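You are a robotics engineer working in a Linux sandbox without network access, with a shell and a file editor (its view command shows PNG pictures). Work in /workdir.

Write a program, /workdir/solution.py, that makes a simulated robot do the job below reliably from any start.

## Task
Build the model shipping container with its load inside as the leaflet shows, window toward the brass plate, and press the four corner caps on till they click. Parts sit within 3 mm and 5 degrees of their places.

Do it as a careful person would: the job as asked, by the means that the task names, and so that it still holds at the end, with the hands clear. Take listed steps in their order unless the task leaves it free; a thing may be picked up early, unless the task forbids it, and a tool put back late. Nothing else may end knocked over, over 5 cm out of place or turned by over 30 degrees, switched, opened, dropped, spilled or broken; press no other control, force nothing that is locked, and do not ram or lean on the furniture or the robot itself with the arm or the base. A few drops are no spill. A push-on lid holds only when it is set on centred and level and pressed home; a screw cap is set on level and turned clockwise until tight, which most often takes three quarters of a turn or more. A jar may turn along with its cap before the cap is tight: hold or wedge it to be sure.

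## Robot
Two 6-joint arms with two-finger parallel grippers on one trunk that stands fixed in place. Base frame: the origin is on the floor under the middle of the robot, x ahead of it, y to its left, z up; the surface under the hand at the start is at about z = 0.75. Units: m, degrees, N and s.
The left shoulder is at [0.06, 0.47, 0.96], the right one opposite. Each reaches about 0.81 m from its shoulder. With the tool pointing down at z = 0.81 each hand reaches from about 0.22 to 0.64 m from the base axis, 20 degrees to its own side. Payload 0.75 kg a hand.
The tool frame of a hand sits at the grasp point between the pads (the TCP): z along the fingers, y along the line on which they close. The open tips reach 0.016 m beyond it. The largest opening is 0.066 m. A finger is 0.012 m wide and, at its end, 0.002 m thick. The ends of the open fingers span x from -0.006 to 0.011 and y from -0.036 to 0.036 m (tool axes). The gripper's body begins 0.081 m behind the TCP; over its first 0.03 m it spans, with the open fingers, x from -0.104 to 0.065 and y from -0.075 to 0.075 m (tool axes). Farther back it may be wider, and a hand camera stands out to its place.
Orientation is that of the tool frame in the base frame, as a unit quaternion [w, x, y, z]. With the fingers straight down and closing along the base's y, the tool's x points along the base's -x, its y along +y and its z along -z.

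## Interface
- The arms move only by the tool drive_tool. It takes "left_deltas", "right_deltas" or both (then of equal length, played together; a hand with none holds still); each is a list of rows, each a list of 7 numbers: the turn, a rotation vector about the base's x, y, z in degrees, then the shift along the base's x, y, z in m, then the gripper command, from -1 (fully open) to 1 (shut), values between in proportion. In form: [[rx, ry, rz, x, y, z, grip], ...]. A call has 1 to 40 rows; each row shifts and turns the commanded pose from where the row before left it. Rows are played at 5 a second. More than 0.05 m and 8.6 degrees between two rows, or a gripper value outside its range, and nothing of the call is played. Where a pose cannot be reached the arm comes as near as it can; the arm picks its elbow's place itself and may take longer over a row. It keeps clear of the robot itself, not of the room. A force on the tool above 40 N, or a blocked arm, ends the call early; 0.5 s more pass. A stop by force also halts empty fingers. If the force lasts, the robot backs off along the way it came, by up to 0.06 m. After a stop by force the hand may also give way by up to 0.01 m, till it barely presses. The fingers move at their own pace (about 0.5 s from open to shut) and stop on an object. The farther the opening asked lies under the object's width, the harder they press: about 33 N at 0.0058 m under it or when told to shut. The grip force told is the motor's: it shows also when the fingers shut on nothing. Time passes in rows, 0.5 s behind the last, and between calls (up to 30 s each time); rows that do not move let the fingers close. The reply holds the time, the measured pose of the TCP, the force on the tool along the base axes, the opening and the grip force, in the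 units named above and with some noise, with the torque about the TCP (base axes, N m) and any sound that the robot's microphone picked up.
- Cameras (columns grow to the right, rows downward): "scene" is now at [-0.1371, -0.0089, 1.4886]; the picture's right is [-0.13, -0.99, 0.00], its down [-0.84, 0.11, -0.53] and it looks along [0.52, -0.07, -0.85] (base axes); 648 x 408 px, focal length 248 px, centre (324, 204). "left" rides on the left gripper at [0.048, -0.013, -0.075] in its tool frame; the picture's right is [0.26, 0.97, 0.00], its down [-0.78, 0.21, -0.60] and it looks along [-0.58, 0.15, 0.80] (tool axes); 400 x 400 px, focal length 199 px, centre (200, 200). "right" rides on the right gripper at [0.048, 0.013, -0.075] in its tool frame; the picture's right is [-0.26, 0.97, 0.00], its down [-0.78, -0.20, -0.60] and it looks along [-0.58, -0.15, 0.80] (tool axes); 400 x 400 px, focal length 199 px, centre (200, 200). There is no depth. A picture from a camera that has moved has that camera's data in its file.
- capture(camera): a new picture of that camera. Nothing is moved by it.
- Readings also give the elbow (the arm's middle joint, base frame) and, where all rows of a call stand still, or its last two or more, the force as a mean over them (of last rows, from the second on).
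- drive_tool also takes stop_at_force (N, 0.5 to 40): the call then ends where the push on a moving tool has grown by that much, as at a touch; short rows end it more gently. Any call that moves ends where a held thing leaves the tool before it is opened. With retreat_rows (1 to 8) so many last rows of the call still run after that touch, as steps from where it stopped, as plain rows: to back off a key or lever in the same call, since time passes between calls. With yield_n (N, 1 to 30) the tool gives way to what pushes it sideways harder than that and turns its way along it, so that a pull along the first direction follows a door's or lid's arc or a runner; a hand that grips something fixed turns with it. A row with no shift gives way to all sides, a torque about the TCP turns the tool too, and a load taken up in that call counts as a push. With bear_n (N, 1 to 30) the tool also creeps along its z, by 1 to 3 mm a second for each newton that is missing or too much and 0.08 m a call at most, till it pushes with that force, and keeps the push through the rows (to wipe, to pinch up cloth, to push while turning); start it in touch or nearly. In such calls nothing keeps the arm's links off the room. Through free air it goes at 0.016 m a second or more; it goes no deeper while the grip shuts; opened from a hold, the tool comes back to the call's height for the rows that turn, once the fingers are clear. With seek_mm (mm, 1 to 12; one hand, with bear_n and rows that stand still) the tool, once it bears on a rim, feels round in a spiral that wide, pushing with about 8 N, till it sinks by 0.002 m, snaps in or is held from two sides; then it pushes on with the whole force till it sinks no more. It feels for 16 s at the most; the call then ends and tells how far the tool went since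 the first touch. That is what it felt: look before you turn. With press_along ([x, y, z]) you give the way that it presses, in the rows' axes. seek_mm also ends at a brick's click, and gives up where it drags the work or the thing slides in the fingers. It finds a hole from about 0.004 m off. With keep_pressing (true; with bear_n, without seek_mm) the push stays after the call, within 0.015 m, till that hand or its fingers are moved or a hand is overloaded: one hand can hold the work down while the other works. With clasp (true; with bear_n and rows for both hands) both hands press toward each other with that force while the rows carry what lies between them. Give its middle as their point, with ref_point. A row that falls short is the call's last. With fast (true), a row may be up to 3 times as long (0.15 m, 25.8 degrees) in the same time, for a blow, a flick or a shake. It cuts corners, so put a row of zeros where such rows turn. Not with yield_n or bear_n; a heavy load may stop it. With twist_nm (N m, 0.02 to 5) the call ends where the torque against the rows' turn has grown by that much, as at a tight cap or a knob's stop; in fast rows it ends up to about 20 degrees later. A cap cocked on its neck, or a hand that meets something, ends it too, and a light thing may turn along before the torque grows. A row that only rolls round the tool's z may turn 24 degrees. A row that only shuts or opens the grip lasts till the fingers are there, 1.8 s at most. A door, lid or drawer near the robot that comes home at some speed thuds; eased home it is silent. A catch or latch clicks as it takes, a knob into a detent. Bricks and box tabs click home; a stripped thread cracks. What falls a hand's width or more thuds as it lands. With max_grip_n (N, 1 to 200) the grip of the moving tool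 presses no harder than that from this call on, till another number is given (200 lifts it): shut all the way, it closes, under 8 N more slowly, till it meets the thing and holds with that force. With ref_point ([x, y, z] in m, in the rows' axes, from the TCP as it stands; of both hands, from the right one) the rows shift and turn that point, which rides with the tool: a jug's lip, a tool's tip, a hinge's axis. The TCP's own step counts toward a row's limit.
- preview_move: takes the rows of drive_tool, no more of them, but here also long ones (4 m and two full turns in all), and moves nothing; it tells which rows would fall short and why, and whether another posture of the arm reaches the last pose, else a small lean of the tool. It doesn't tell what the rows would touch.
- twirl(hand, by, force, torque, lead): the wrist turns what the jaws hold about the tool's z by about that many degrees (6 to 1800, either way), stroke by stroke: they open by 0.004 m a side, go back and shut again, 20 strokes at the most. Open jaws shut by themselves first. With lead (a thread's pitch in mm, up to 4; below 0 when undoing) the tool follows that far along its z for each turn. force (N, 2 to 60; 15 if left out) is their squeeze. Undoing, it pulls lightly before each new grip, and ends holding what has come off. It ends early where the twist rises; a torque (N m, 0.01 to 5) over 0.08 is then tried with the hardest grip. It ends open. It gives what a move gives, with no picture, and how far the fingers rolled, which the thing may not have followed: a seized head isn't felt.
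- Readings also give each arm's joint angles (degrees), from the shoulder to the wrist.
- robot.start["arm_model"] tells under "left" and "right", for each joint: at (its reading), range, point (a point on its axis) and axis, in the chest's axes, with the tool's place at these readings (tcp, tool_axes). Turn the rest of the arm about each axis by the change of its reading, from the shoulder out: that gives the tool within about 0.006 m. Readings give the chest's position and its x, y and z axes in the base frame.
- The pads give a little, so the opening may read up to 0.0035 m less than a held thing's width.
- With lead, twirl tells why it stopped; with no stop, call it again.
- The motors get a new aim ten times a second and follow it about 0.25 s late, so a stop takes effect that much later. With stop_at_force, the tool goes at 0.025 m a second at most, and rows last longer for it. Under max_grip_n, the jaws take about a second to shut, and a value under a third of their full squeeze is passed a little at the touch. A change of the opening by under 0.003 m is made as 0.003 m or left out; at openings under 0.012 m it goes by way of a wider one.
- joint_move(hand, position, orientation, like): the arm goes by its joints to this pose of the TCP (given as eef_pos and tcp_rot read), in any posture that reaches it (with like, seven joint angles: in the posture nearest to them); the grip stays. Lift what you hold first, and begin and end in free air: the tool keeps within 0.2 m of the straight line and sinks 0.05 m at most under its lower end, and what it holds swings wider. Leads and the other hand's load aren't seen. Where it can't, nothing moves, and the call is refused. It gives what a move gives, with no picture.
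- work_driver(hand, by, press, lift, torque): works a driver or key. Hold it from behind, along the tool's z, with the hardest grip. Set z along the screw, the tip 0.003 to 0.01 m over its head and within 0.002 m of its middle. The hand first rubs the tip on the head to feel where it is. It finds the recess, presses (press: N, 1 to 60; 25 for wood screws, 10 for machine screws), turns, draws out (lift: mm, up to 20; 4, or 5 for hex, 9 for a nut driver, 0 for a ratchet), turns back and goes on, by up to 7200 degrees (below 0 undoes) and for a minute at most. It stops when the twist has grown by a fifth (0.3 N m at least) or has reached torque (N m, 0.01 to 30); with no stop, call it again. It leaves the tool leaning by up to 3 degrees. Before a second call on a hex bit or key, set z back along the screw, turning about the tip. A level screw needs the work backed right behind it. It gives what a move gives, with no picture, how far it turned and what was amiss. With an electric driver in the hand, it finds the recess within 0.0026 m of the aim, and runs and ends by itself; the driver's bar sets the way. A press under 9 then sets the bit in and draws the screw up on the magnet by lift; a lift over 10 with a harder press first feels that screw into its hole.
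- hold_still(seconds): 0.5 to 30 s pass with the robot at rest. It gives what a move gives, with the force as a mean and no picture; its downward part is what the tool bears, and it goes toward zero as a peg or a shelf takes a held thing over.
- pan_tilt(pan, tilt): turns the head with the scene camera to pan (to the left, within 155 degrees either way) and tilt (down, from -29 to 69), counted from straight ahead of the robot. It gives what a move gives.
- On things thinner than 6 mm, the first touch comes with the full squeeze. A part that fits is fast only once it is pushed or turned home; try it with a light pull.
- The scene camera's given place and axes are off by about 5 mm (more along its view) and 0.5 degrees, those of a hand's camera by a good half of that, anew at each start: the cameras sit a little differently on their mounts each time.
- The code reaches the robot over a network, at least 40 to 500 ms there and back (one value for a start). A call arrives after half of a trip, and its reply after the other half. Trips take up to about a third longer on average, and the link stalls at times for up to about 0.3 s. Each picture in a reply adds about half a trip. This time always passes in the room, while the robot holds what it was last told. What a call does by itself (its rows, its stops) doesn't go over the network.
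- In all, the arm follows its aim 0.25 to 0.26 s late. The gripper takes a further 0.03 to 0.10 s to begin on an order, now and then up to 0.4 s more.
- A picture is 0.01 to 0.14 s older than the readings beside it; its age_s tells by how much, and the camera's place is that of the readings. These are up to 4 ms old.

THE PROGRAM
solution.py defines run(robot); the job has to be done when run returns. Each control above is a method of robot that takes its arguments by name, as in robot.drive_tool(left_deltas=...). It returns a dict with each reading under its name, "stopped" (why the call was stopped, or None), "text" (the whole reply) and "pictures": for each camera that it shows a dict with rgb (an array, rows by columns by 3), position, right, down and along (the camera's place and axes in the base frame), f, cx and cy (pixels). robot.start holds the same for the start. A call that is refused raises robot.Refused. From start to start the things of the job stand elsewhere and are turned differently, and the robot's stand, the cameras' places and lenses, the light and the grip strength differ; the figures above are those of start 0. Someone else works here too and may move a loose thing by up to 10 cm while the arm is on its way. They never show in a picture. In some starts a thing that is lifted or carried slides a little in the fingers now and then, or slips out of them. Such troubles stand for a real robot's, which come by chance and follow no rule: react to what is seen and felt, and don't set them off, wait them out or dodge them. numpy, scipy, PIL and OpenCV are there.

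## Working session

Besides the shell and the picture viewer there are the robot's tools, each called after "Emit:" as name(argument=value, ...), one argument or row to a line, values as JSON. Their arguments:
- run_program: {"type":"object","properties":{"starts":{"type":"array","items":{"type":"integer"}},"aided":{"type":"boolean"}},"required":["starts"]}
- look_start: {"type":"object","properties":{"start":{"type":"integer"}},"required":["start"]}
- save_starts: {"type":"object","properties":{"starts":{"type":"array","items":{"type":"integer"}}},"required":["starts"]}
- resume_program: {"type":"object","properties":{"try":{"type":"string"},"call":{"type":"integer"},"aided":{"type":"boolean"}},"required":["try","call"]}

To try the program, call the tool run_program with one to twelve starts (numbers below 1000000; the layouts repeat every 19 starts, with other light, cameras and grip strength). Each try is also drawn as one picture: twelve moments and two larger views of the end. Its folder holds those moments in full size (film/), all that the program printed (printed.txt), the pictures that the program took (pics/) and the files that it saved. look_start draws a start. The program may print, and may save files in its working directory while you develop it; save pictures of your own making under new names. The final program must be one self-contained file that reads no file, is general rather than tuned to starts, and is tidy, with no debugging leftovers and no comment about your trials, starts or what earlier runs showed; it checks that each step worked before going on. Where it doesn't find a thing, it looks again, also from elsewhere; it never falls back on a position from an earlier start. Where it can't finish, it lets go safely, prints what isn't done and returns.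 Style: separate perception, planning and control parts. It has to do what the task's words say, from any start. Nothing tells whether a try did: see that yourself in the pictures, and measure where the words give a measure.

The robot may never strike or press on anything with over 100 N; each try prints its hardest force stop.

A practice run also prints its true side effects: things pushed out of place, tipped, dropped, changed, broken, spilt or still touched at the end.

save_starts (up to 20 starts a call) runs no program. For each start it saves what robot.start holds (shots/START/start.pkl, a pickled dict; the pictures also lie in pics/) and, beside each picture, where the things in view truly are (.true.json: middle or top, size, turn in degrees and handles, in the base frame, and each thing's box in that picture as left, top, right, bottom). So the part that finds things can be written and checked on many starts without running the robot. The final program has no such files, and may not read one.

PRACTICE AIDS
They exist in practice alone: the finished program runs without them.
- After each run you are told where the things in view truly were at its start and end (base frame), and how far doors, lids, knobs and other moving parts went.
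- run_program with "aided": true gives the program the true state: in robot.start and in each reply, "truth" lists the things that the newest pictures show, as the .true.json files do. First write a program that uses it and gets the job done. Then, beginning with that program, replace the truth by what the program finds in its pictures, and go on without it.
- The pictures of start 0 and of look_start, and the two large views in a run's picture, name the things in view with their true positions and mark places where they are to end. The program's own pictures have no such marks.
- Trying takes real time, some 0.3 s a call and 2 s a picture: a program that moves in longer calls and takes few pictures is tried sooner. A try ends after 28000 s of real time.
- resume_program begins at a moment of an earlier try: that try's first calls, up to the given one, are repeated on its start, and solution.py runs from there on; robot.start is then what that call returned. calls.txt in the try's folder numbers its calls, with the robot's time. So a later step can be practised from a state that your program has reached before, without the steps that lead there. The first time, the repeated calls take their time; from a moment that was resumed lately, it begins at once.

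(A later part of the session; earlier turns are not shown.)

```bash
cd /workdir && ls && cat build.sh && cat src/00_head.py src/10_shape.py src/20_kit.py
```

```text
a1.py
a2.py
a3.py
a4.py
a5.py
a6.py
a7.py
b1.py
b2.py
b3.py
b4.py
build.sh
explib.py
fit0.py
lib.py
off.py
pics
r1.py
runs
shots
solution.py
src
start0
sv.py
tmp
tools.py
#!/bin/bash
# build.sh        -> lib.py (for offline work);  build.sh dev -> solution.py with recorder;  build.sh final -> clean solution.py
cd /workdir; cat src/[0-9]*.py > lib.py
if [ "$1" = dev ]; then cat lib.py dev_tail.py > solution.py; fi
if [ "$1" = final ]; then cp lib.py solution.py; fi
"""Builds the model shipping container of the leaflet with two arms.

The file has five parts: geometry (poses, the kit, the arms), perception (pictures, a filter that
calibrates the arms and follows every part, the search for parts), planning (free space, grasps,
paths, where to slide the plinth), control (moves, grips, insertions) and the job itself.
Lengths are in metres and angles in radians unless a name says otherwise.
"""
import itertools

import cv2
import numpy as np
from scipy.linalg import block_diag
from scipy.spatial import ConvexHull, cKDTree
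from scipy.spatial.transform import Rotation

MM = 1e-3
DEG = np.pi / 180
X, Y, Z = np.eye(3)


class Trouble(Exception):
    """A step did not work out."""


# ======================================================================================
# Geometry: poses
# ======================================================================================

def norm(v, axis=None):
    return np.linalg.norm(v, axis=axis)


def unit(v):
    return np.asarray(v, float) / max(norm(v), 1e-12)


def wrap(angle):
    return (angle + np.pi) % (2 * np.pi) - np.pi


def rot(vector):
    return cv2.Rodrigues(np.asarray(vector, float))[0]


def rot_vector(matrix):
    return Rotation.from_matrix(matrix[:3, :3]).as_rotvec()


def pose(position=(0, 0, 0), matrix=None):
    result = np.eye(4)
    result[:3, 3] = position
    if matrix is not None:
        result[:3, :3] = matrix
    return result


def turn(vector):
    return pose(matrix=rot(vector))


def flat_pose(x, y, z, yaw):
    return pose((x, y, z), rot(Z * yaw))


def shifted(frame, shift):
    """The frame moved by a shift given in the base frame."""
    return pose(frame[:3, 3] + shift, frame[:3, :3])


def inverse(frame):
    return pose(-frame[:3, :3].T @ frame[:3, 3], frame[:3, :3].T)


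def apply(frame, points):
    return points @ frame[:3, :3].T + frame[:3, 3]


def yaw_of(frame):
    return np.arctan2(frame[1, 0], frame[0, 0])


def tilt_of(frame):
    return np.arccos(np.clip(frame[2, 2], -1, 1))


def nudge(frame, twist):
    """The frame after a small turn and shift along its own axes."""
    return frame @ pose(twist[3:], rot(twist[:3]))


def twist_between(first, second):
    step = inverse(first) @ second
    return np.r_[rot_vector(step), step[:3, 3]]


def blend(first, second, share):
    return nudge(first, twist_between(first, second) * share)


def adjoint(frame):
    """Maps a twist along the frame's own axes to one in the base frame."""
    x, y, z = frame[:3, 3]
    result = np.zeros((6, 6))
    result[:3, :3] = result[3:, 3:] = frame[:3, :3]
    result[3:, :3] = np.array([[0, -z, y], [z, 0, -x], [-y, x, 0]]) @ frame[:3, :3]
    return result


def turn_onto(source, target):
    """The shortest rotation that takes one direction to another."""
    axis = np.cross(source, target)
    return rot(unit(axis) * np.arctan2(norm(axis), np.dot(source, target)))


# ======================================================================================
# Geometry: shapes
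# ======================================================================================

def block(half_x, half_y, low, high, x=0, y=0):
    """A box in millimetres."""
    return x - half_x, x + half_x, y - half_y, y + half_y, low, high, 1


def hollow(*measures):
    """A box that is cut out of what came before."""
    return block(*measures)[:6] + (0,)


class Shape:
    """A solid of boxes and upright cylinders, with points along the edges that a camera sees.

    Each row of `marks` holds a point, its edge's direction and the normals of the two faces there.
    """

    STEP = 1.5 * MM
    PIECE = 40 * MM

    def __init__(self, blocks=(), cylinders=(), holes=()):
        self.cylinders = np.array(cylinders, float).reshape(-1, 5) * MM
        self.boxes, chains = np.zeros((0, 2, 3)), []
        if len(blocks):
            grid, cells = self._cells(np.array(blocks, float))
            self.boxes = self._boxes(grid, cells) * MM
            chains = [self._line(*crease) for crease in self._creases(grid, cells)]
        for x, y, radius, low, high in self.cylinders:
            chains += [self._ring(x, y, radius, low, -Z), self._ring(x, y, radius, high, Z)]
        for x, y, radius, z in np.array(holes, float).reshape(-1, 4) * MM:
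            chains.append(self._ring(x, y, radius, z, Z if z > 0 else -Z))
        self.marks = np.vstack(chains)
        self.order = np.concatenate([np.arange(len(chain)) - len(chain) // 2 for chain in chains])
        pieces, first = [], 0
        for chain in chains:
            count = 4 if np.ptp(chain[:, 1], axis=0).any() else int(np.ceil(len(chain) * self.STEP / self.PIECE))
            pieces.append(first + np.arange(len(chain)) * count // len(chain))
            first += count
        self.pieces = np.concatenate(pieces)
        self.low, self.high = self.marks[:, 0].min(0), self.marks[:, 0].max(0)
        self.middle, self.radius = (self.low + self.high) / 2, norm(self.high - self.low) / 2
        self.corners = np.array(list(itertools.product(*zip(self.low, self.high))))

    @staticmethod
    def _cells(blocks):
        grid = [np.unique(blocks[:, 2 * a:2 * a + 2].round(5)) for a in range(3)]
        cells = np.zeros([len(g) + 1 for g in grid], int)
        for row in blocks:
            spans = [np.searchsorted(grid[a], row[2 * a:2 * a + 2].round(5)) + 1 for a in range(3)]
            cells[tuple(slice(*span) for span in spans)] = row[6]
        return grid, cells

    @staticmethod
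    def _boxes(grid, cells):
        left, boxes = cells > 0, []
        for low in np.argwhere(left):
            if left[tuple(low)]:
                high = low + 1
                for axis in (2, 1, 0):
                    step = np.eye(3, dtype=int)[axis]
                    while left[tuple(map(slice, low, high + step))].all():
                        high = high + step
                left[tuple(map(slice, low, high))] = False
                boxes.append([[grid[a][end[a] - 1] for a in range(3)] for end in (low, high)])
        return np.array(boxes)

    @staticmethod
    def _creases(grid, cells):
        """The ends of each outer edge, and the normals of its two faces."""
        for a, b, c in ((0, 1, 2), (1, 2, 0), (2, 0, 1)):
            view = cells.transpose(b, c, a)
            outward = [(np.eye(3)[b] * u, np.eye(3)[c] * v) for u in (1, -1) for v in (1, -1)]
            for i, j in np.ndindex(len(grid[b]), len(grid[c])):
                around = view[i:i + 2, j:j + 2].reshape(4, -1)
                steps = np.diff((around.sum(0) == 1).astype(int))
                for start, end in zip(np.flatnonzero(steps > 0), np.flatnonzero(steps < 0)):
                    ends = np.zeros((2, 3))
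                    ends[:, a], ends[:, b], ends[:, c] = grid[a][[start, end]], grid[b][i], grid[c][j]
                    yield (*(ends * MM), *outward[around[:, start + 1].argmax()])

    def _line(self, start, end, first, second):
        count = max(1, int(norm(end - start) / self.STEP))
        marks = np.tile([start, unit(end - start), first, second], (count, 1, 1))
        marks[:, 0] += (np.arange(count)[:, None] + 0.5) / count * (end - start)
        return marks

    def _ring(self, x, y, radius, z, face):
        angles = np.linspace(0, 2 * np.pi, max(12, int(2 * np.pi * radius / self.STEP)), endpoint=False)
        out = np.c_[np.cos(angles), np.sin(angles), 0 * angles]
        return np.stack([(x, y, z) + radius * out, np.cross(Z, out), out, 0 * out + face], 1)

    def _flank(self, cylinder, angle, spread=0.0):
        x, y, radius, low, high = cylinder
        foot = (x, y, 0) + radius * rot(Z * angle)[:, 0]
        return self._line(foot + Z * low, foot + Z * high, *[rot(Z * (angle + d))[:, 0] for d in (-spread, spread)])

    def edges(self, eye, stride):
        """Every so many marks and their piece numbers, with the cylinders' outlines as the eye sees them."""
        keep = self.order % stride == 0
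        marks, pieces = [self.marks[keep]], [self.pieces[keep]]
        for cylinder in self.cylinders:
            dx, dy = eye[:2] - cylinder[:2]
            if np.hypot(dx, dy) > 1.2 * cylinder[2]:
                for sign in (-1, 1):
                    angle = np.arctan2(dy, dx) + sign * np.arccos(cylinder[2] / np.hypot(dx, dy))
                    marks.append(self._flank(cylinder, angle)[stride // 2::stride])
                    pieces.append(np.full(len(marks[-1]), self.pieces[-1] + len(marks)))
        return np.vstack(marks), np.concatenate(pieces)

    def sketch(self, count):
        """About so many marks for any view, and which of them show only as part of the outline."""
        flanks = [self._flank(cylinder, angle, 18 * DEG)
                  for cylinder in self.cylinders for angle in np.arange(10) * 36 * DEG]
        marks = np.vstack([self.marks] + flanks)
        chosen = np.unique((np.arange(count) + 0.5) * len(marks) // count).astype(int)
        return marks[chosen], chosen >= len(self.marks)

    def filling(self, count, depth):
        """So many points spread through the solid, at least that deep in it."""
        spread = (np.arange(1, 200 * count)[:, None] * [0.8191725, 0.6710436, 0.5497005]) % 1
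        points = self.low + spread * (self.high - self.low)
        return points[self.distance(points) < -depth][:count]

    def hides(self, eye, points, margin=0.0):
        """Whether the solid, grown by the margin, lies between the eye and each point."""
        rays = points - eye
        rays[np.abs(rays) < 1e-12] = 1e-12
        least = 0.05 * MM / norm(rays, 1)[:, None]
        hidden = np.zeros(len(points), bool)
        if len(self.boxes):
            enter, leave = 0.0, 1.0
            for a in range(3):
                first = (self.boxes[:, 0, a] - margin - eye[a]) / rays[:, a:a + 1]
                second = (self.boxes[:, 1, a] + margin - eye[a]) / rays[:, a:a + 1]
                enter = np.maximum(enter, np.minimum(first, second))
                leave = np.minimum(leave, np.maximum(first, second))
            hidden |= (leave - enter > least).any(1)
        for x, y, radius, low, high in self.cylinders:
            start = eye[:2] - (x, y)
            a, b = (rays[:, :2] ** 2).sum(1), rays[:, :2] @ start
            root = np.sqrt(np.maximum(b * b - a * (start @ start - (radius + margin - 0.02 * MM) ** 2), 0))
            first, second = (low - margin - eye[2]) / rays[:, 2], (high + margin - eye[2]) / rays[:, 2]
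            enter = np.maximum(np.maximum((-b - root) / a, np.minimum(first, second)), 0)
            leave = np.minimum(np.minimum((-b + root) / a, np.maximum(first, second)), 1)
            hidden |= leave - enter > least[:, 0]
        return hidden

    def distance(self, points):
        """How far each point is from the solid; below zero inside."""
        result = np.full(len(points), np.inf)
        if len(self.boxes):
            out = np.maximum(self.boxes[:, 0] - points[:, None], points[:, None] - self.boxes[:, 1])
            result = (norm(np.maximum(out, 0), 2) + np.minimum(out.max(2), 0)).min(1)
        for x, y, radius, low, high in self.cylinders:
            side = np.hypot(points[:, 0] - x, points[:, 1] - y) - radius
            end = np.maximum(low - points[:, 2], points[:, 2] - high)
            inside = np.minimum(np.maximum(side, end), 0)
            result = np.minimum(result, np.hypot(np.maximum(side, 0), np.maximum(end, 0)) + inside)
        return result


# ======================================================================================
# Geometry: the kit. Each origin is the middle of the thing's underside.
# ======================================================================================

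TABLE = 0.75
BOARD_TOP = TABLE + 12 * MM
RACK_FLOOR = TABLE + 4 * MM
RODS = [(x, y) for x in (-113, 113) for y in (-43, 43)]
ROD_TOP = 122 * MM


class Kind:
    """One sort of thing: its shape and colour, and in how many turns about its axis it looks alike.

    Round things have no folds. The cue is a colour and a height on the axis where it shows.
    """

    def __init__(self, name, colour, folds, shape, cue=None):
        self.name, self.colour, self.folds, self.shape = name, colour, folds, shape
        self.height = shape.high[2]
        self.cue = cue or (colour, self.height / 2)
        self.sketches = {count: shape.sketch(count) for count in (60, 200)}
        self.filling = shape.filling(24, 1 * MM)


PLINTH = Kind("plinth", "plinth", 2, Shape(
    [block(134.6, 65.5, 0.5, 12.7), block(121.9, 51.9, 12.7, 22.7)]
    + [hollow(25.8, 25.8, 17.7, 22.7, x, 0) for x in (-64, 0, 64)]
    + [block(2.85, 2.85, 22.7, 107.4, x, y) for x, y in RODS],
    [(x, y, 2.8, 107.4, 121.5) for x, y in RODS]), cue=("plinth", 18 * MM))
BOARD = Kind("board", "wood", 2, Shape([block(150, 130, 0, 12)]))
PALLET = Kind("pallet", "wood", 4, Shape([block(24.9, 24.9, 0, 16), hollow(18.85, 18.85, 11, 16)]))
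BIN = Kind("bin", "green", 4, Shape(
    [block(18, 18, 0, 4.5), block(21.8, 21.8, 4.5, 33), hollow(18.85, 18.85, 29, 33)]))
MARBLE = Kind("marble block", "white", 4, Shape([block(17.8, 17.8, 0, 46)]))
DRUM = Kind("drum", "red", 0, Shape(cylinders=[(0, 0, 17.6, 0, 48)]))
POST = Kind("post", "blue", 4, Shape(
    [block(8.85, 8.85, 0, 85), hollow(3.4, 3.4, 0, 85)]
    + [hollow(2.6, 2.25, 0, 85, 0, y) for y in (-6.75, 6.75)]
    + [hollow(2.25, 2.6, 0, 85, x, 0) for x in (-6.75, 6.75)]))
SHORT_WALL = Kind("short wall", "blue", 2, Shape([block(37.4, 1.9, 0, 84)]))
LONG_WALL = Kind("long wall", "blue", 2, Shape([block(107.4, 1.9, 0, 84)]))
DOOR = Kind("door", "white", 2, Shape([block(37.4, 1.9, 0, 84)]))
WINDOW = Kind("window", "sky", 2, Shape([block(107.4, 1.9, 0, 84), hollow(98.4, 1.9, 9, 75)]), cue=("sky", 80 * MM))
ROOF = Kind("roof", "blue", 2, Shape(
    [block(122, 52, 0, 4), block(30, 10, 4, 22)], holes=[(x, y, 3.4, 4) for x, y in RODS]), cue=("yellow", 14 * MM))
CAP = Kind("cap", "orange", 0, Shape(cylinders=[(0, 0, 8.35, 0, 13.5)]))
WALLS = (SHORT_WALL, LONG_WALL, DOOR, WINDOW)
```

```bash
cd /workdir && cat src/30_arm.py src/40_belief.py
```

```text
# ======================================================================================
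# Geometry: the arms
# ======================================================================================

SIDES = {"left": 1, "right": -1}
UPPER_ARM, FOREARM, WRIST_TO_TOOL = np.array([0.06, 0, 0.3]), 0.3, 0.2
JOINT_RANGE = np.array([[-100, -60, 8, -150, 15, -168], [100, 67, 165, 150, 122, 168]]) * DEG
CAMERA_MOUNT = {"left": pose((0.0482, -0.0127, -0.0744), rot(np.array([-31.15, -23.95, 72.45]) * DEG)),
                "right": pose((0.0482, 0.0127, -0.0744), rot(np.array([-25.69, -33.38, 100.81]) * DEG))}
WIDEST = 66 * MM
# Sections through a finger along the tool's z: height, span in x and thickness, in millimetres.
FINGER = np.array([(16, -2, 8.5, 2), (-10, -8, 14, 8), (-44, -15, 23, 17), (-56, -17, 31, 20), (-72, -18, 28, 20)])


def about(axis, angles):
    """Rotation matrices about one of the three axes."""
    result = np.zeros(np.shape(angles) + (3, 3))
    b, c = (axis + 1) % 3, (axis + 2) % 3
    result[..., axis, axis] = 1
    result[..., b, b] = result[..., c, c] = np.cos(angles)
    result[..., c, b] = np.sin(angles)
    result[..., b, c] = -np.sin(angles)
    return result


class Chain:
    """The links of one arm, from the shoulder to the tool."""

    def __init__(self, side):
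        self.side = side
        self.shoulder = np.array([0.06, 0.47 * side, 0.96])

    def forward(self, joints):
        """The tool's pose, and a point on each joint's axis with that axis."""
        upper = about(2, -self.side * joints[0]) @ about(1, joints[1])
        fore = upper @ about(1, joints[2] - np.pi / 2)
        bend = fore @ about(0, -self.side * joints[3]) @ about(1, joints[4])
        hand = bend @ about(0, -self.side * joints[5]) @ about(1, np.pi / 2)
        elbow = self.shoulder + upper @ UPPER_ARM
        wrist = elbow + FOREARM * fore[:, 0]
        points = np.array([self.shoulder, self.shoulder, elbow, wrist, wrist, wrist])
        axes = np.array([-self.side * Z, upper[:, 1], upper[:, 1], -self.side * fore[:, 0], bend[:, 1],
                         -self.side * bend[:, 0]])
        return pose(wrist + WRIST_TO_TOOL * hand[:, 2], hand), points, axes

    def tool(self, joints):
        return self.forward(joints)[0]

    def solve(self, tools):
        """The joint angles for one or many tool poses, with the elbow up; a straight arm if too far."""
        wrist = tools[..., :3, 3] - WRIST_TO_TOOL * tools[..., :3, 2] - self.shoulder
        reach, upper, offset = norm(wrist, -1), norm(UPPER_ARM), np.arctan2(UPPER_ARM[2], UPPER_ARM[0])
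        azimuth = np.arctan2(wrist[..., 1], wrist[..., 0])
        lift = np.arccos(np.clip((upper ** 2 + reach ** 2 - FOREARM ** 2) / (2 * upper * reach), -1, 1))
        fold = np.arccos(np.clip((reach ** 2 - upper ** 2 - FOREARM ** 2) / (2 * upper * FOREARM), -1, 1))
        shoulder, elbow = offset - np.arcsin(wrist[..., 2] / reach) - lift, fold + np.pi / 2 - offset
        fore = about(2, azimuth) @ about(1, shoulder + elbow - np.pi / 2)
        rest = np.swapaxes(fore, -1, -2) @ tools[..., :3, :3] @ about(1, -np.pi / 2)
        return np.stack([-self.side * azimuth, shoulder, elbow,
                         -self.side * np.arctan2(rest[..., 1, 0], -rest[..., 2, 0]),
                         np.arccos(np.clip(rest[..., 0, 0], -1, 1)),
                         -self.side * np.arctan2(rest[..., 0, 1], rest[..., 0, 2])], -1)


def finger_corners(opening):
    """The corners of each of the two fingers, in the tool's frame."""
    corners = np.array([(x, y, z) for z, *span, thickness in FINGER for x in span for y in (0, thickness)]) * MM
    return [(corners + Y * opening / 2) * (1, sign, 1) for sign in (1, -1)]


# ======================================================================================
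# Perception: one Kalman filter over the arms' errors, the cameras' mounts and all things
# ======================================================================================

def spread(tilt, yaw, across, up):
    """Standard deviations for the six entries of a twist, from degrees and millimetres."""
    return np.array([tilt * DEG, tilt * DEG, yaw * DEG, across * MM, across * MM, up * MM])


class Frame:
    """A pose relative to a parent frame (None is the base), with its six entries in the filter."""

    def __init__(self, parent, local):
        self.parent, self.local, self.slot = parent, local, None

    @property
    def pose(self):
        return self.local if self.parent is None else self.parent.pose @ self.local

    def jacobian(self, size):
        """How the filter's entries move this frame, as a twist in the base frame."""
        result = np.zeros((6, size)) if self.parent is None else self.parent.jacobian(size)
        result[:, self.slot] += adjoint(self.pose)
        return result

    def state(self):
        return self.local

    def correct(self, start, change):
        self.local = nudge(start, change)


class Thing(Frame):
    def __init__(self, kind, local):
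        super().__init__(None, local)
        self.kind, self.shape = kind, kind.shape

    @property
    def middle(self):
        return apply(self.pose, self.shape.middle)


class Linkage:
    """Where an arm's links put the tool, given the readings and the errors of its joints and base."""

    def __init__(self, chain):
        self.chain, self.joints, self.errors, self.slot = chain, np.zeros(6), np.zeros(9), None

    @property
    def pose(self):
        return self.pose_at(self.joints)

    def pose_at(self, joints):
        return shifted(self.chain.tool(joints + self.errors[:6]), self.errors[6:])

    def joints_for(self, tools):
        tools = np.array(tools)
        tools[..., :3, 3] -= self.errors[6:]
        return self.chain.solve(tools) - self.errors[:6]

    def jacobian(self, size):
        _, points, axes = self.chain.forward(self.joints + self.errors[:6])
        result = np.zeros((6, size))
        result[:, self.slot] = np.c_[np.c_[axes, np.cross(points + self.errors[6:], axes)].T, np.eye(6)[:, 3:]]
        return result

    def state(self):
        return self.errors

    def correct(self, start, change):
        self.errors = start + change


class Hand(Frame):
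    """The true tool frame: the linkage's, but for a small error that changes with the posture."""

    WOBBLE = spread(0.1, 0.1, 0.3, 0.3)

    def __init__(self, name):
        super().__init__(Linkage(Chain(SIDES[name])), np.eye(4))
        self.name, self.opening = name, WIDEST
        self.camera = Frame(self, CAMERA_MOUNT[name])

    def pose_at(self, joints):
        return self.parent.pose_at(joints) @ self.local

    def joints_for(self, tools):
        return self.parent.joints_for(tools @ inverse(self.local))


class Belief:
    """What is known of the robot and the things, and how well."""

    def __init__(self):
        self.cov, self.members, self.things = np.zeros((0, 0)), [], []
        self.hands = {name: Hand(name) for name in SIDES}
        for hand in self.hands.values():
            self.enter(hand.parent, np.r_[np.array([1.5, 1.2, 1.2, 2.2, 2.2, 2.2]) * DEG, [0.8 * MM] * 3])
            self.enter(hand, hand.WOBBLE)
            self.enter(hand.camera, spread(0.35, 0.35, 2.5, 3))

    def enter(self, member, sigmas):
        size = len(self.cov)
        member.slot = slice(size, size + len(sigmas))
        self.cov = np.pad(self.cov, (0, len(sigmas)))
        self.members.append(member)
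        self.reset(member, sigmas)
        return member

    def add(self, kind, place, sigmas):
        self.things.append(self.enter(Thing(kind, place), sigmas))
        return self.things[-1]

    def all(self, kind):
        return [thing for thing in self.things if thing.kind is kind]

    def reset(self, member, sigmas):
        self.cov[member.slot] = self.cov[:, member.slot] = 0
        self.loosen(member, sigmas)

    def loosen(self, member, sigmas):
        self.cov[member.slot, member.slot] += np.diag(sigmas ** 2)

    def put(self, thing, parent, place, sigmas):
        """Takes the thing to be at that place in the base frame, riding on the parent."""
        thing.parent, thing.local = parent, place if parent is None else inverse(parent.pose) @ place
        self.reset(thing, sigmas)

    def read(self, hand, joints, opening):
        """Takes new readings of an arm; the farther it went, the less is known of its wobble."""
        kept = np.exp(-norm((joints - hand.parent.joints) * [5, 5, 4, 2, 2, 1.5]))
        hand.parent.joints, hand.opening = joints, opening
        hand.local = blend(np.eye(4), hand.local, kept)
        self.cov[hand.slot] *= kept
        self.cov[:, hand.slot] *= kept
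        self.loosen(hand, hand.WOBBLE * np.sqrt(1 - kept ** 2))

    def relation(self, frame, other):
        """How the filter's entries move the frame against another, as a twist along its own axes."""
        size = len(self.cov)
        return adjoint(inverse(frame.pose)) @ (frame.jacobian(size) - other.jacobian(size))

    def doubt(self, frame, other):
        rows = self.relation(frame, other)
        return rows @ self.cov @ rows.T

    def update(self, camera, measure, rounds, hints=()):
        """An iterated update. measure(round) gives (thing, information, pull) against the camera.

        Hints are (thing, twist) pairs: where a search found things, for the first round to start from.
        """
        starts, change = [member.state() for member in self.members], np.zeros(len(self.cov))
        shrink = 0
        for step in range(-1 if hints else 0, rounds):
            firm = np.diag(spread(0.3, 0.3, 0.3, 0.3) ** -2)
            found = [(thing, firm, firm @ twist) for thing, twist in hints] if step < 0 else measure(step)
            if not found:
                break
            rows = np.vstack([self.relation(thing, camera) for thing, _, _ in found])
            information = block_diag(*[item[1] for item in found])
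            pull = np.concatenate([item[2] for item in found]) + information @ rows @ change
            reach = self.cov @ rows.T
            gain = reach @ np.linalg.inv(np.eye(len(rows)) + information @ rows @ reach)
            change, shrink = gain @ pull, gain @ information @ reach.T
            for member, start in zip(self.members, starts):
                member.correct(start, change[member.slot])
        self.cov = self.cov - shrink
        self.cov = (self.cov + self.cov.T) / 2
```

```bash
cd /workdir && cat src/50_picture.py src/55_search.py src/60_sight.py
```

```text
# ======================================================================================
# Perception: pictures
# ======================================================================================

def convex_hides(corners, eye, points, margin):
    """Whether the hull of the corners, grown by the margin, lies between the eye and each point."""
    planes = ConvexHull(corners).equations
    height, slope = planes[:, :3] @ eye + planes[:, 3] - margin, (points - eye) @ planes[:, :3].T
    crossing = -height / np.where(np.abs(slope) < 1e-12, 1e-12, slope)
    enter = np.where(slope < 0, crossing, 0).max(1)
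    return np.where(slope >= 0, crossing, 1).min(1).clip(max=1) > np.maximum(enter, 0)


def shrunk(image, size):
    return cv2.erode(image, np.ones((size, size), np.uint8), borderValue=0)


class Picture:
    """One picture with the frame of its camera, its edges and its colours."""

    # For each colour: the middle and the spread of log(red/green), log(blue/green) and log(brightness),
    # all counted from those of the table top.
    COLOURS = {
        "table": ((0, 0, 0), (0.06, 0.08, 0.5)),
        "wood": ((0.25, -0.27, -0.15), (0.1, 0.15, 0.5)),
        "plinth": ((0.25, -0.1, -0.8), (0.25, 0.35, 0.4)),
        "green": ((-0.7, -0.3, -0.5), (0.35, 0.3, 0.8)),
        "red": ((1.2, 0.1, -0.6), (0.45, 0.3, 0.8)),
        "orange": ((0.75, -0.6, -0.2), (0.25, 0.35, 0.5)),
        "blue": ((-0.45, 0.6, -0.7), (0.35, 0.3, 1.0)),
        "sky": ((-0.1, 0.25, 0), (0.12, 0.1, 0.5)),
        "white": ((0.08, 0.1, 0), (0.07, 0.08, 0.5)),
        "yellow": ((0.2, -1.1, -0.1), (0.2, 0.45, 0.8)),
    }

    def __init__(self, data, camera, hand=None):
        self.rgb, self.camera, self.hand = np.asarray(data["rgb"], np.uint8), camera, hand
        self.focal, self.centre = data["f"], np.array([data["cx"], data["cy"]]) - 0.55
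        self.size = np.array(self.rgb.shape[1::-1])
        self.fingers, self.cache, self.white = [], {}, None
        if hand:
            self.joints, self.opening = hand.parent.joints, hand.opening
            self.fingers = [apply(inverse(camera.local), corners) for corners in finger_corners(hand.opening)]
        self.pose = camera.pose
        free = np.ones(self.rgb.shape[:2], np.uint8)
        for corners in self.fingers:
            outline = cv2.convexHull(np.int32(self.pixels(corners).clip(-9000, 9000)))
            cv2.fillConvexPoly(free, outline, 0)
        self.free = shrunk(free, 7)

    def pixels(self, seen):
        """The pixels of points given in the camera's frame."""
        return self.focal * seen[..., :2] / np.maximum(seen[..., 2:], 2 * MM) + self.centre

    def project(self, points):
        return self.pixels(apply(inverse(self.pose), points))

    def lookup(self, image, points):
        """An image's values at the pixels of these points of the base frame, and whether each is in view."""
        column, row = np.int32(self.project(points) + 0.5).clip(0, self.size - 1).T
        return image[row, column], self.free[row, column]

    def cached(self, key, make):
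        if key not in self.cache:
            self.cache[key] = make()
        return self.cache[key]

    def smooth(self):
        return self.cached("smooth", lambda: cv2.GaussianBlur(np.float32(self.rgb) / 255, (0, 0), 0.6))

    def tints(self):
        logs = np.log(self.smooth() + 0.02)
        return np.dstack([logs[..., 0] - logs[..., 1], logs[..., 2] - logs[..., 1], logs.max(2)])

    def table_tint(self):
        """The tint of the table top: the commonest pale colour where the table should be."""
        grid = np.mgrid[0.28:0.62:0.008, -0.45:0.45:0.008, TABLE:TABLE + 1].reshape(3, -1).T
        tints, seen = self.lookup(self.tints(), grid)
        tints = tints[(seen > 0) & (np.abs(tints[:, :2] + 0.08) < 0.25).all(1) & (tints[:, 2] > -1.3)]
        if len(tints) < 60:
            return None
        near = cKDTree(tints[:, :2]).query_ball_point(tints[::5, :2], 0.03)
        return np.median(tints[max(near, key=len)], 0)

    def colour(self, name):
        """How well each pixel fits the colour, from 0 to 1."""
        def make():
            middle, width = np.float32(self.COLOURS[name])
            away = (((self.cached("tints", self.tints) - np.float32(self.white) - middle) / width) ** 2).sum(2)
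            return 1 / (1 + (away / 3) ** 3)
        return self.cached(name, make)

    def ridges(self, blur):
        """Thin edges as doubled directions, so that both senses of an edge add up, blurred by so many pixels."""
        def thin():
            image = np.sqrt(self.smooth())
            dx, dy = cv2.Sobel(image, -1, 1, 0) / 8, cv2.Sobel(image, -1, 0, 1) / 8
            field = np.dstack([(dy * dy - dx * dx).sum(2), -2 * (dx * dy).sum(2)])
            power = norm(field, 2) + 1e-9
            crest = power / cv2.dilate(power, np.ones((3, 3), np.uint8))
            return field * (crest * self.free / (power + 0.02 ** 2))[..., None]
        return self.cached(blur, lambda: cv2.GaussianBlur(self.cached("thin", thin), (0, 0), blur) * (0.5 + blur))

    def profiles(self, pixels, normals, reach):
        """The contrast across edges, in half pixels out to the reach on either side."""
        steps = np.arange(-reach - 1, reach + 1.1, 0.5)
        across = pixels[:, None] + steps[:, None] * normals[:, None]
        colours = 0
        for along in (-1.5, 0, 1.5):
            spots = np.float32(across + along * normals[:, None, ::-1] * (1, -1))
            colours = colours + cv2.remap(self.smooth(), spots, None, cv2.INTER_CUBIC) / 3
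        return steps[1:-1], norm(colours[:, 2:] - colours[:, :-2], 2), colours.mean((1, 2))


class Trace:
    """The visible edge points of a thing in a picture, and how far from them the picture's edges lie."""

    def __init__(self, picture, thing, others):
        self.picture, self.thing = picture, thing
        place, shape = thing.pose, thing.shape
        eye = apply(inverse(place), picture.pose[:3, 3])
        pixel = max(norm(eye - shape.middle) - shape.radius / 2, 0.05) / picture.focal
        marks, pieces = shape.edges(eye, int(np.clip(round(4 * pixel / shape.STEP), 1, 8)))
        self.points, self.tangents, self.pieces = marks[:, 0], marks[:, 1], pieces
        self.locate()
        self.keep((self.seen[:, 2] > 0.02) & (self.length > 0.2)
                  & (np.abs(self.pixels - picture.size / 2) < picture.size / 2 - 6).all(1))
        self.keep(~shape.hides(eye, self.points))
        for corners in picture.fingers:
            margin = 0.3 * MM if thing.parent is picture.hand else 1.5 * MM
            self.keep(~convex_hides(corners, np.zeros(3), self.seen, margin))
        for other in others:
            if other is not thing and len(self.points):
                back = inverse(other.pose) @ place
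                there, points = apply(back, eye), apply(back, self.points)
                if self.passes(there - other.shape.middle, points - there, other.shape.radius):
                    self.keep(~other.shape.hides(there, points, 0.0))
        self.crowded = np.zeros(len(self.points))
        self.fit, self.pixel = 0.0, pixel

    @staticmethod
    def passes(start, rays, radius):
        share = (-(rays @ start) / (rays ** 2).sum(1)).clip(0, 1)
        return (norm(start + share[:, None] * rays, 1) < radius + 2 * MM).any()

    def keep(self, chosen):
        for name in ("points", "tangents", "pieces", "seen", "pixels", "normals", "length", "rows"):
            setattr(self, name, getattr(self, name)[chosen])

    def locate(self):
        """Projects the points, and works out how a twist of the thing moves them across their edges."""
        view = inverse(self.picture.pose) @ self.thing.pose
        self.seen = apply(view, self.points)
        depth = np.maximum(self.seen[:, 2:], 2 * MM)
        slopes, along = self.seen[:, :2] / depth, self.tangents @ view[:3, :3].T
        along = along[:, :2] - slopes * along[:, 2:]
        self.length = norm(along, 1) + 1e-9
        self.pixels = self.picture.pixels(self.seen)
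        self.normals = along[:, ::-1] * (-1, 1) / self.length[:, None]
        pull = np.c_[self.normals, -(self.normals * slopes).sum(1)] @ view[:3, :3] * self.picture.focal / depth
        self.rows = np.c_[np.cross(self.points, pull), pull]

    def match(self, reach):
        """The offset to the best edge within reach of each point, and how clear that edge is."""
        steps, contrast, level = self.picture.profiles(self.pixels, self.normals, reach)
        clear = contrast / (0.02 + 0.06 * level[:, None])
        peak = (contrast[:, 1:-1] >= contrast[:, :-2]) & (contrast[:, 1:-1] > contrast[:, 2:])
        merit = peak * np.minimum(clear[:, 1:-1], 2) * np.exp(-1.4 * (steps[1:-1] / reach) ** 2)
        best, each = merit.argmax(1) + 1, np.arange(len(merit))
        before, top, after = (contrast[each, best + shift] for shift in (-1, 0, 1))
        offsets = steps[best] + 0.25 * np.clip((after - before) / np.maximum(2 * top - before - after, 1e-9), -1, 1)
        return offsets, peak.any(1) * np.clip(1.5 * clear[each, best] - 0.5, 0, 1)

    def measure(self, reach):
        """The information on the thing's twist, and the pull on it. Points of one piece share an error."""
        self.locate()
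        self.offsets, self.clarity = self.match(reach)
        self.fit = np.mean(self.clarity * (np.abs(self.offsets) < 0.8 + 0.3 * MM / self.pixel))
        weights = self.clarity / (1 + (self.offsets / (0.3 * reach)) ** 2) ** 2 / 0.4 ** 2
        members = self.pieces == np.unique(self.pieces)[:, None]
        shared = 0.2 ** 2 + (0.12 * MM / self.pixel) ** 2 + 0.8 ** 2 * (members @ self.crowded) / members.sum(1)
        totals = (members * weights) @ np.c_[self.rows, self.offsets]
        both = self.rows.T @ (weights[:, None] * np.c_[self.rows, self.offsets])
        both -= totals[:, :6].T @ (totals / (members @ weights + 1 / shared)[:, None])
        return self.thing, both[:, :6], both[:, 6]


def mark_crowded(traces):
    """Marks points that have a parallel edge so near that the two blur together."""
    pixels, normals = (np.vstack([getattr(trace, name) for trace in traces]) for name in ("pixels", "normals"))
    first, second = cKDTree(pixels).query_pairs(4.0, output_type="ndarray").T
    gap = np.abs(((pixels[first] - pixels[second]) * normals[first]).sum(1))
    near = (np.abs((normals[first] * normals[second]).sum(1)) > 0.95) & (gap > 0.5) & (gap < 2.8)
    crowded = np.zeros(len(pixels))
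    crowded[first[near]] = crowded[second[near]] = 1
    for trace, part in zip(traces, np.split(crowded, np.cumsum([len(trace.points) for trace in traces]))):
        trace.crowded = part


# ======================================================================================
# Perception: searching pictures for the pose of a thing
# ======================================================================================

RANDOM = np.random.default_rng(1)


def judge(picture, kind, poses, blur, count):
    """For each pose, sums of evidence and of weight: edges, colour inside, colour just outside."""
    marks, outline_only = kind.sketches[count]
    points, tangents, first, second = np.float32(marks).transpose(1, 0, 2)
    views = np.float32(inverse(picture.pose) @ poses)
    turns, shifts = views[:, :3, :3].transpose(1, 0, 2).reshape(-1, 3), views[:, :3, 3].T[..., None]
    eyes = -np.einsum("nij,ni->nj", views[:, :3, :3], views[:, :3, 3])
    width, height = picture.size

    def land(local):
        x, y, z = (turns @ np.float32(local).T).reshape(3, len(poses), -1) + shifts
        near = 1 / np.maximum(z, 0.01)
        x, y = x * near, y * near
        column = (x * picture.focal + float(picture.centre[0] + 0.5)).clip(0, width - 1).astype(np.int32)
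        row = (y * picture.focal + float(picture.centre[1] + 0.5)).clip(0, height - 1).astype(np.int32)
        index = row * int(width) + column
        return x, y, near, index, picture.free.take(index) * (z > 0.02)

    fronts = [eyes @ normals.T > (points * normals).sum(1) for normals in (first, second)]
    outline = fronts[0] ^ fronts[1]
    x, y, near, index, free = land(points)
    dx, dy, dz = (turns @ tangents.T).reshape(3, len(poses), -1)
    dx, dy = dx - x * dz, dy - y * dz
    length = np.sqrt(dx * dx + dy * dy) + 1e-6
    weight = (outline | (fronts[0] & ~outline_only)) * free * near
    field = picture.ridges(blur).reshape(-1, 2).take(index, 0)
    sums = [(weight * (field[..., 0] * (dx * dx - dy * dy) + 2 * field[..., 1] * dx * dy) / length).sum(1) / count,
            (weight * length).sum(1) / count]
    colour = picture.colour(kind.colour)
    for local, chosen in ((kind.filling, 1), (points[::2] + 3 * MM * (first + second)[::2], outline[:, ::2])):
        _, _, near, index, free = land(local)
        weight = chosen * free * near / len(local)
        sums += [(weight * colour.take(index)).sum(1), weight.sum(1)]
    return np.array(sums)


def merit(pictures, kind, poses, blur, count=60):
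    """How well each pose of a thing explains the pictures."""
    parts = [sum(judge(picture, kind, poses[first:first + 2000], blur, count) for picture in pictures)
             for first in range(0, len(poses), 2000)]
    sums = np.hstack(parts)
    edges, inside, outside = sums[::2] / (sums[1::2] + [[0.4], [0.6], [0.2]])
    return edges + 0.5 * inside - (0 if kind is PALLET else 0.35) * outside


def nudged(start, twists):
    steps = np.tile(np.eye(4), (len(twists), 1, 1))
    steps[:, :3, :3], steps[:, :3, 3] = Rotation.from_rotvec(twists[:, :3]).as_matrix(), twists[:, 3:]
    return start @ steps


def anneal(pictures, kind, start, root, blur, count):
    """The best pose near the start and its merit; root @ root.T is the covariance of the twist to it.

    The steps are measured in pixels and shrink together with the blur of the edges.
    """
    points = kind.sketches[60][0][:, 0]
    probes = nudged(start, np.vstack([np.zeros(6), 0.01 * root.T]))
    moves = []
    for picture in pictures:
        pixels = np.array([picture.project(apply(probe, points)) for probe in probes])
        shown = picture.lookup(picture.free, apply(start, points))[1] > 0
        moves.append((pixels[1:, shown] - pixels[0, shown]).reshape(6, -1) / 0.01)
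    moves = np.hstack(moves)
    squares, directions = np.linalg.eigh(moves @ moves.T / max(moves.shape[1], 1))
    best, steps = np.zeros((1, 6)), np.eye(6)
    levels = [level for level in (6, 4, 2.5) if level <= blur] + [1.6, 1.6, 1, 1, 1]
    for number, level in enumerate(levels):
        noise = RANDOM.standard_normal((count * (1 if number else 3), 6)) @ steps.T
        tries = np.vstack([best, best[np.arange(len(noise)) % len(best)] + noise])
        merits = merit(pictures, kind, nudged(start, tries @ root.T), level, 60 if level > 3 else 200)
        order = np.argsort(0.003 * (tries ** 2).sum(1) - merits)
        best, left = tries[order[:max(3, count // (10 + 3 * number))]], len(levels) - number
        steps = directions / np.sqrt(4 + squares.clip(0) / (level * min(0.5, 0.1 * left)) ** 2)
    return nudge(start, root @ best[0]), merits[order[0]]


def root_of(cov):
    values, vectors = np.linalg.eigh(cov)
    return vectors * np.sqrt(values.clip(0))


def about_middle(kind, sigmas):
    """A root of the covariance for turns about a thing's middle rather than its origin."""
    return adjoint(pose(kind.shape.middle)) @ np.diag(sigmas)


class Sight:
    """Brings pictures into the belief."""

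    GOOD = 0.45

    def __init__(self, belief):
        self.belief, self.whites = belief, {}

    def picture(self, data, hand=None):
        if hand:
            camera = hand.camera
        else:
            camera = self.belief.enter(Frame(None, camera_pose(data)), spread(0.6, 0.6, 5, 8))
        picture = Picture(data, camera, hand)
        tints = self.whites.setdefault(hand, [])
        if len(tints) < 5 and picture.table_tint() is not None:
            tints.append(picture.table_tint())
        picture.white = np.median(tints, 0) if tints else np.array([-0.05, -0.15, -0.5])
        return picture

    def traces(self, picture, things):
        picture.pose = picture.camera.pose
        seen = apply(inverse(picture.pose), np.array([thing.middle for thing in things]).reshape(-1, 3))
        near = [thing for thing, (x, y, z) in zip(things, seen)
                if max(abs(x), abs(y)) < z * picture.size[0] / 2 / picture.focal + 1.5 * thing.shape.radius
                and (z < 0.5 or not picture.hand)]
        traces = [Trace(picture, thing, self.belief.things) for thing in near]
        traces = [trace for trace in traces if len(trace.points) >= 6]
        if traces:
            mark_crowded(traces)
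        return traces

    def blur_of(self, trace):
        """By how many pixels the trace may be off."""
        doubt = self.belief.doubt(trace.thing, trace.picture.camera)
        return np.sqrt(np.percentile(((trace.rows @ doubt) * trace.rows).sum(1), 85))

    def absorb(self, picture, things, hints=()):
        """Updates the belief by those of the things that fit the picture. Gives the traces of all."""
        belief, traces = self.belief, []
        saved = belief.cov.copy(), [member.state() for member in belief.members]

        def measure(step):
            picture.pose = picture.camera.pose
            if step == 0:
                traces[:] = self.traces(picture, things)
            return [trace.measure((3.0, 2.5, 2.0, 1.5, 1.5)[step]) for trace in traces]

        belief.update(picture.camera, measure, 5, hints)
        picture.pose = picture.camera.pose
        poor = [trace for trace in traces if trace.fit < self.GOOD]
        if poor or not traces:
            belief.cov = saved[0]
            for member, state in zip(belief.members, saved[1]):
                member.correct(state, np.zeros(member.slot.stop - member.slot.start))
            rest = [trace.thing for trace in traces if trace not in poor]
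            return poor + (self.absorb(picture, rest, [hint for hint in hints if hint[0] in rest]) if rest else [])
        return traces

    def seek(self, trace):
        """Searches as far around a thing as it is in doubt, then absorbs it."""
        thing, picture, blur = trace.thing, trace.picture, self.blur_of(trace)
        root = root_of(self.belief.doubt(thing, picture.camera))
        place, _ = anneal([picture], thing.kind, thing.pose, 1.2 * root, blur / 1.5, 150 if blur < 6 else 500)
        return self.absorb(picture, [thing], [(thing, twist_between(thing.pose, place))])

    def observe(self, picture, things=None):
        """Absorbs a picture. Gives the trace of each thing that should show in it."""
        hand, done = picture.hand, {}
        if hand:
            now = hand.parent.joints, hand.opening
            self.belief.read(hand, picture.joints, picture.opening)
        left = list(self.belief.things if things is None else things)
        while left:
            traces = self.traces(picture, left)
            sure = [trace.thing for trace in traces if self.blur_of(trace) < 1.5]
            if not traces:
                break
            largest = max(traces, key=lambda trace: len(trace.points) * trace.thing.shape.radius)
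            taken = sure if largest.thing in sure else [largest.thing]
            done.update({trace.thing: trace for trace in
                         (self.absorb(picture, sure) if largest.thing in sure else self.seek(largest))})
            left = [trace.thing for trace in traces if trace.thing not in taken]
        picture.pose = picture.camera.pose
        if hand:
            self.belief.read(hand, *now)
        return done


def camera_pose(data):
    axes = np.array([data["right"], data["down"], data["along"]], float).T
    return pose(data["position"], Rotation.from_matrix(axes).as_matrix())
```

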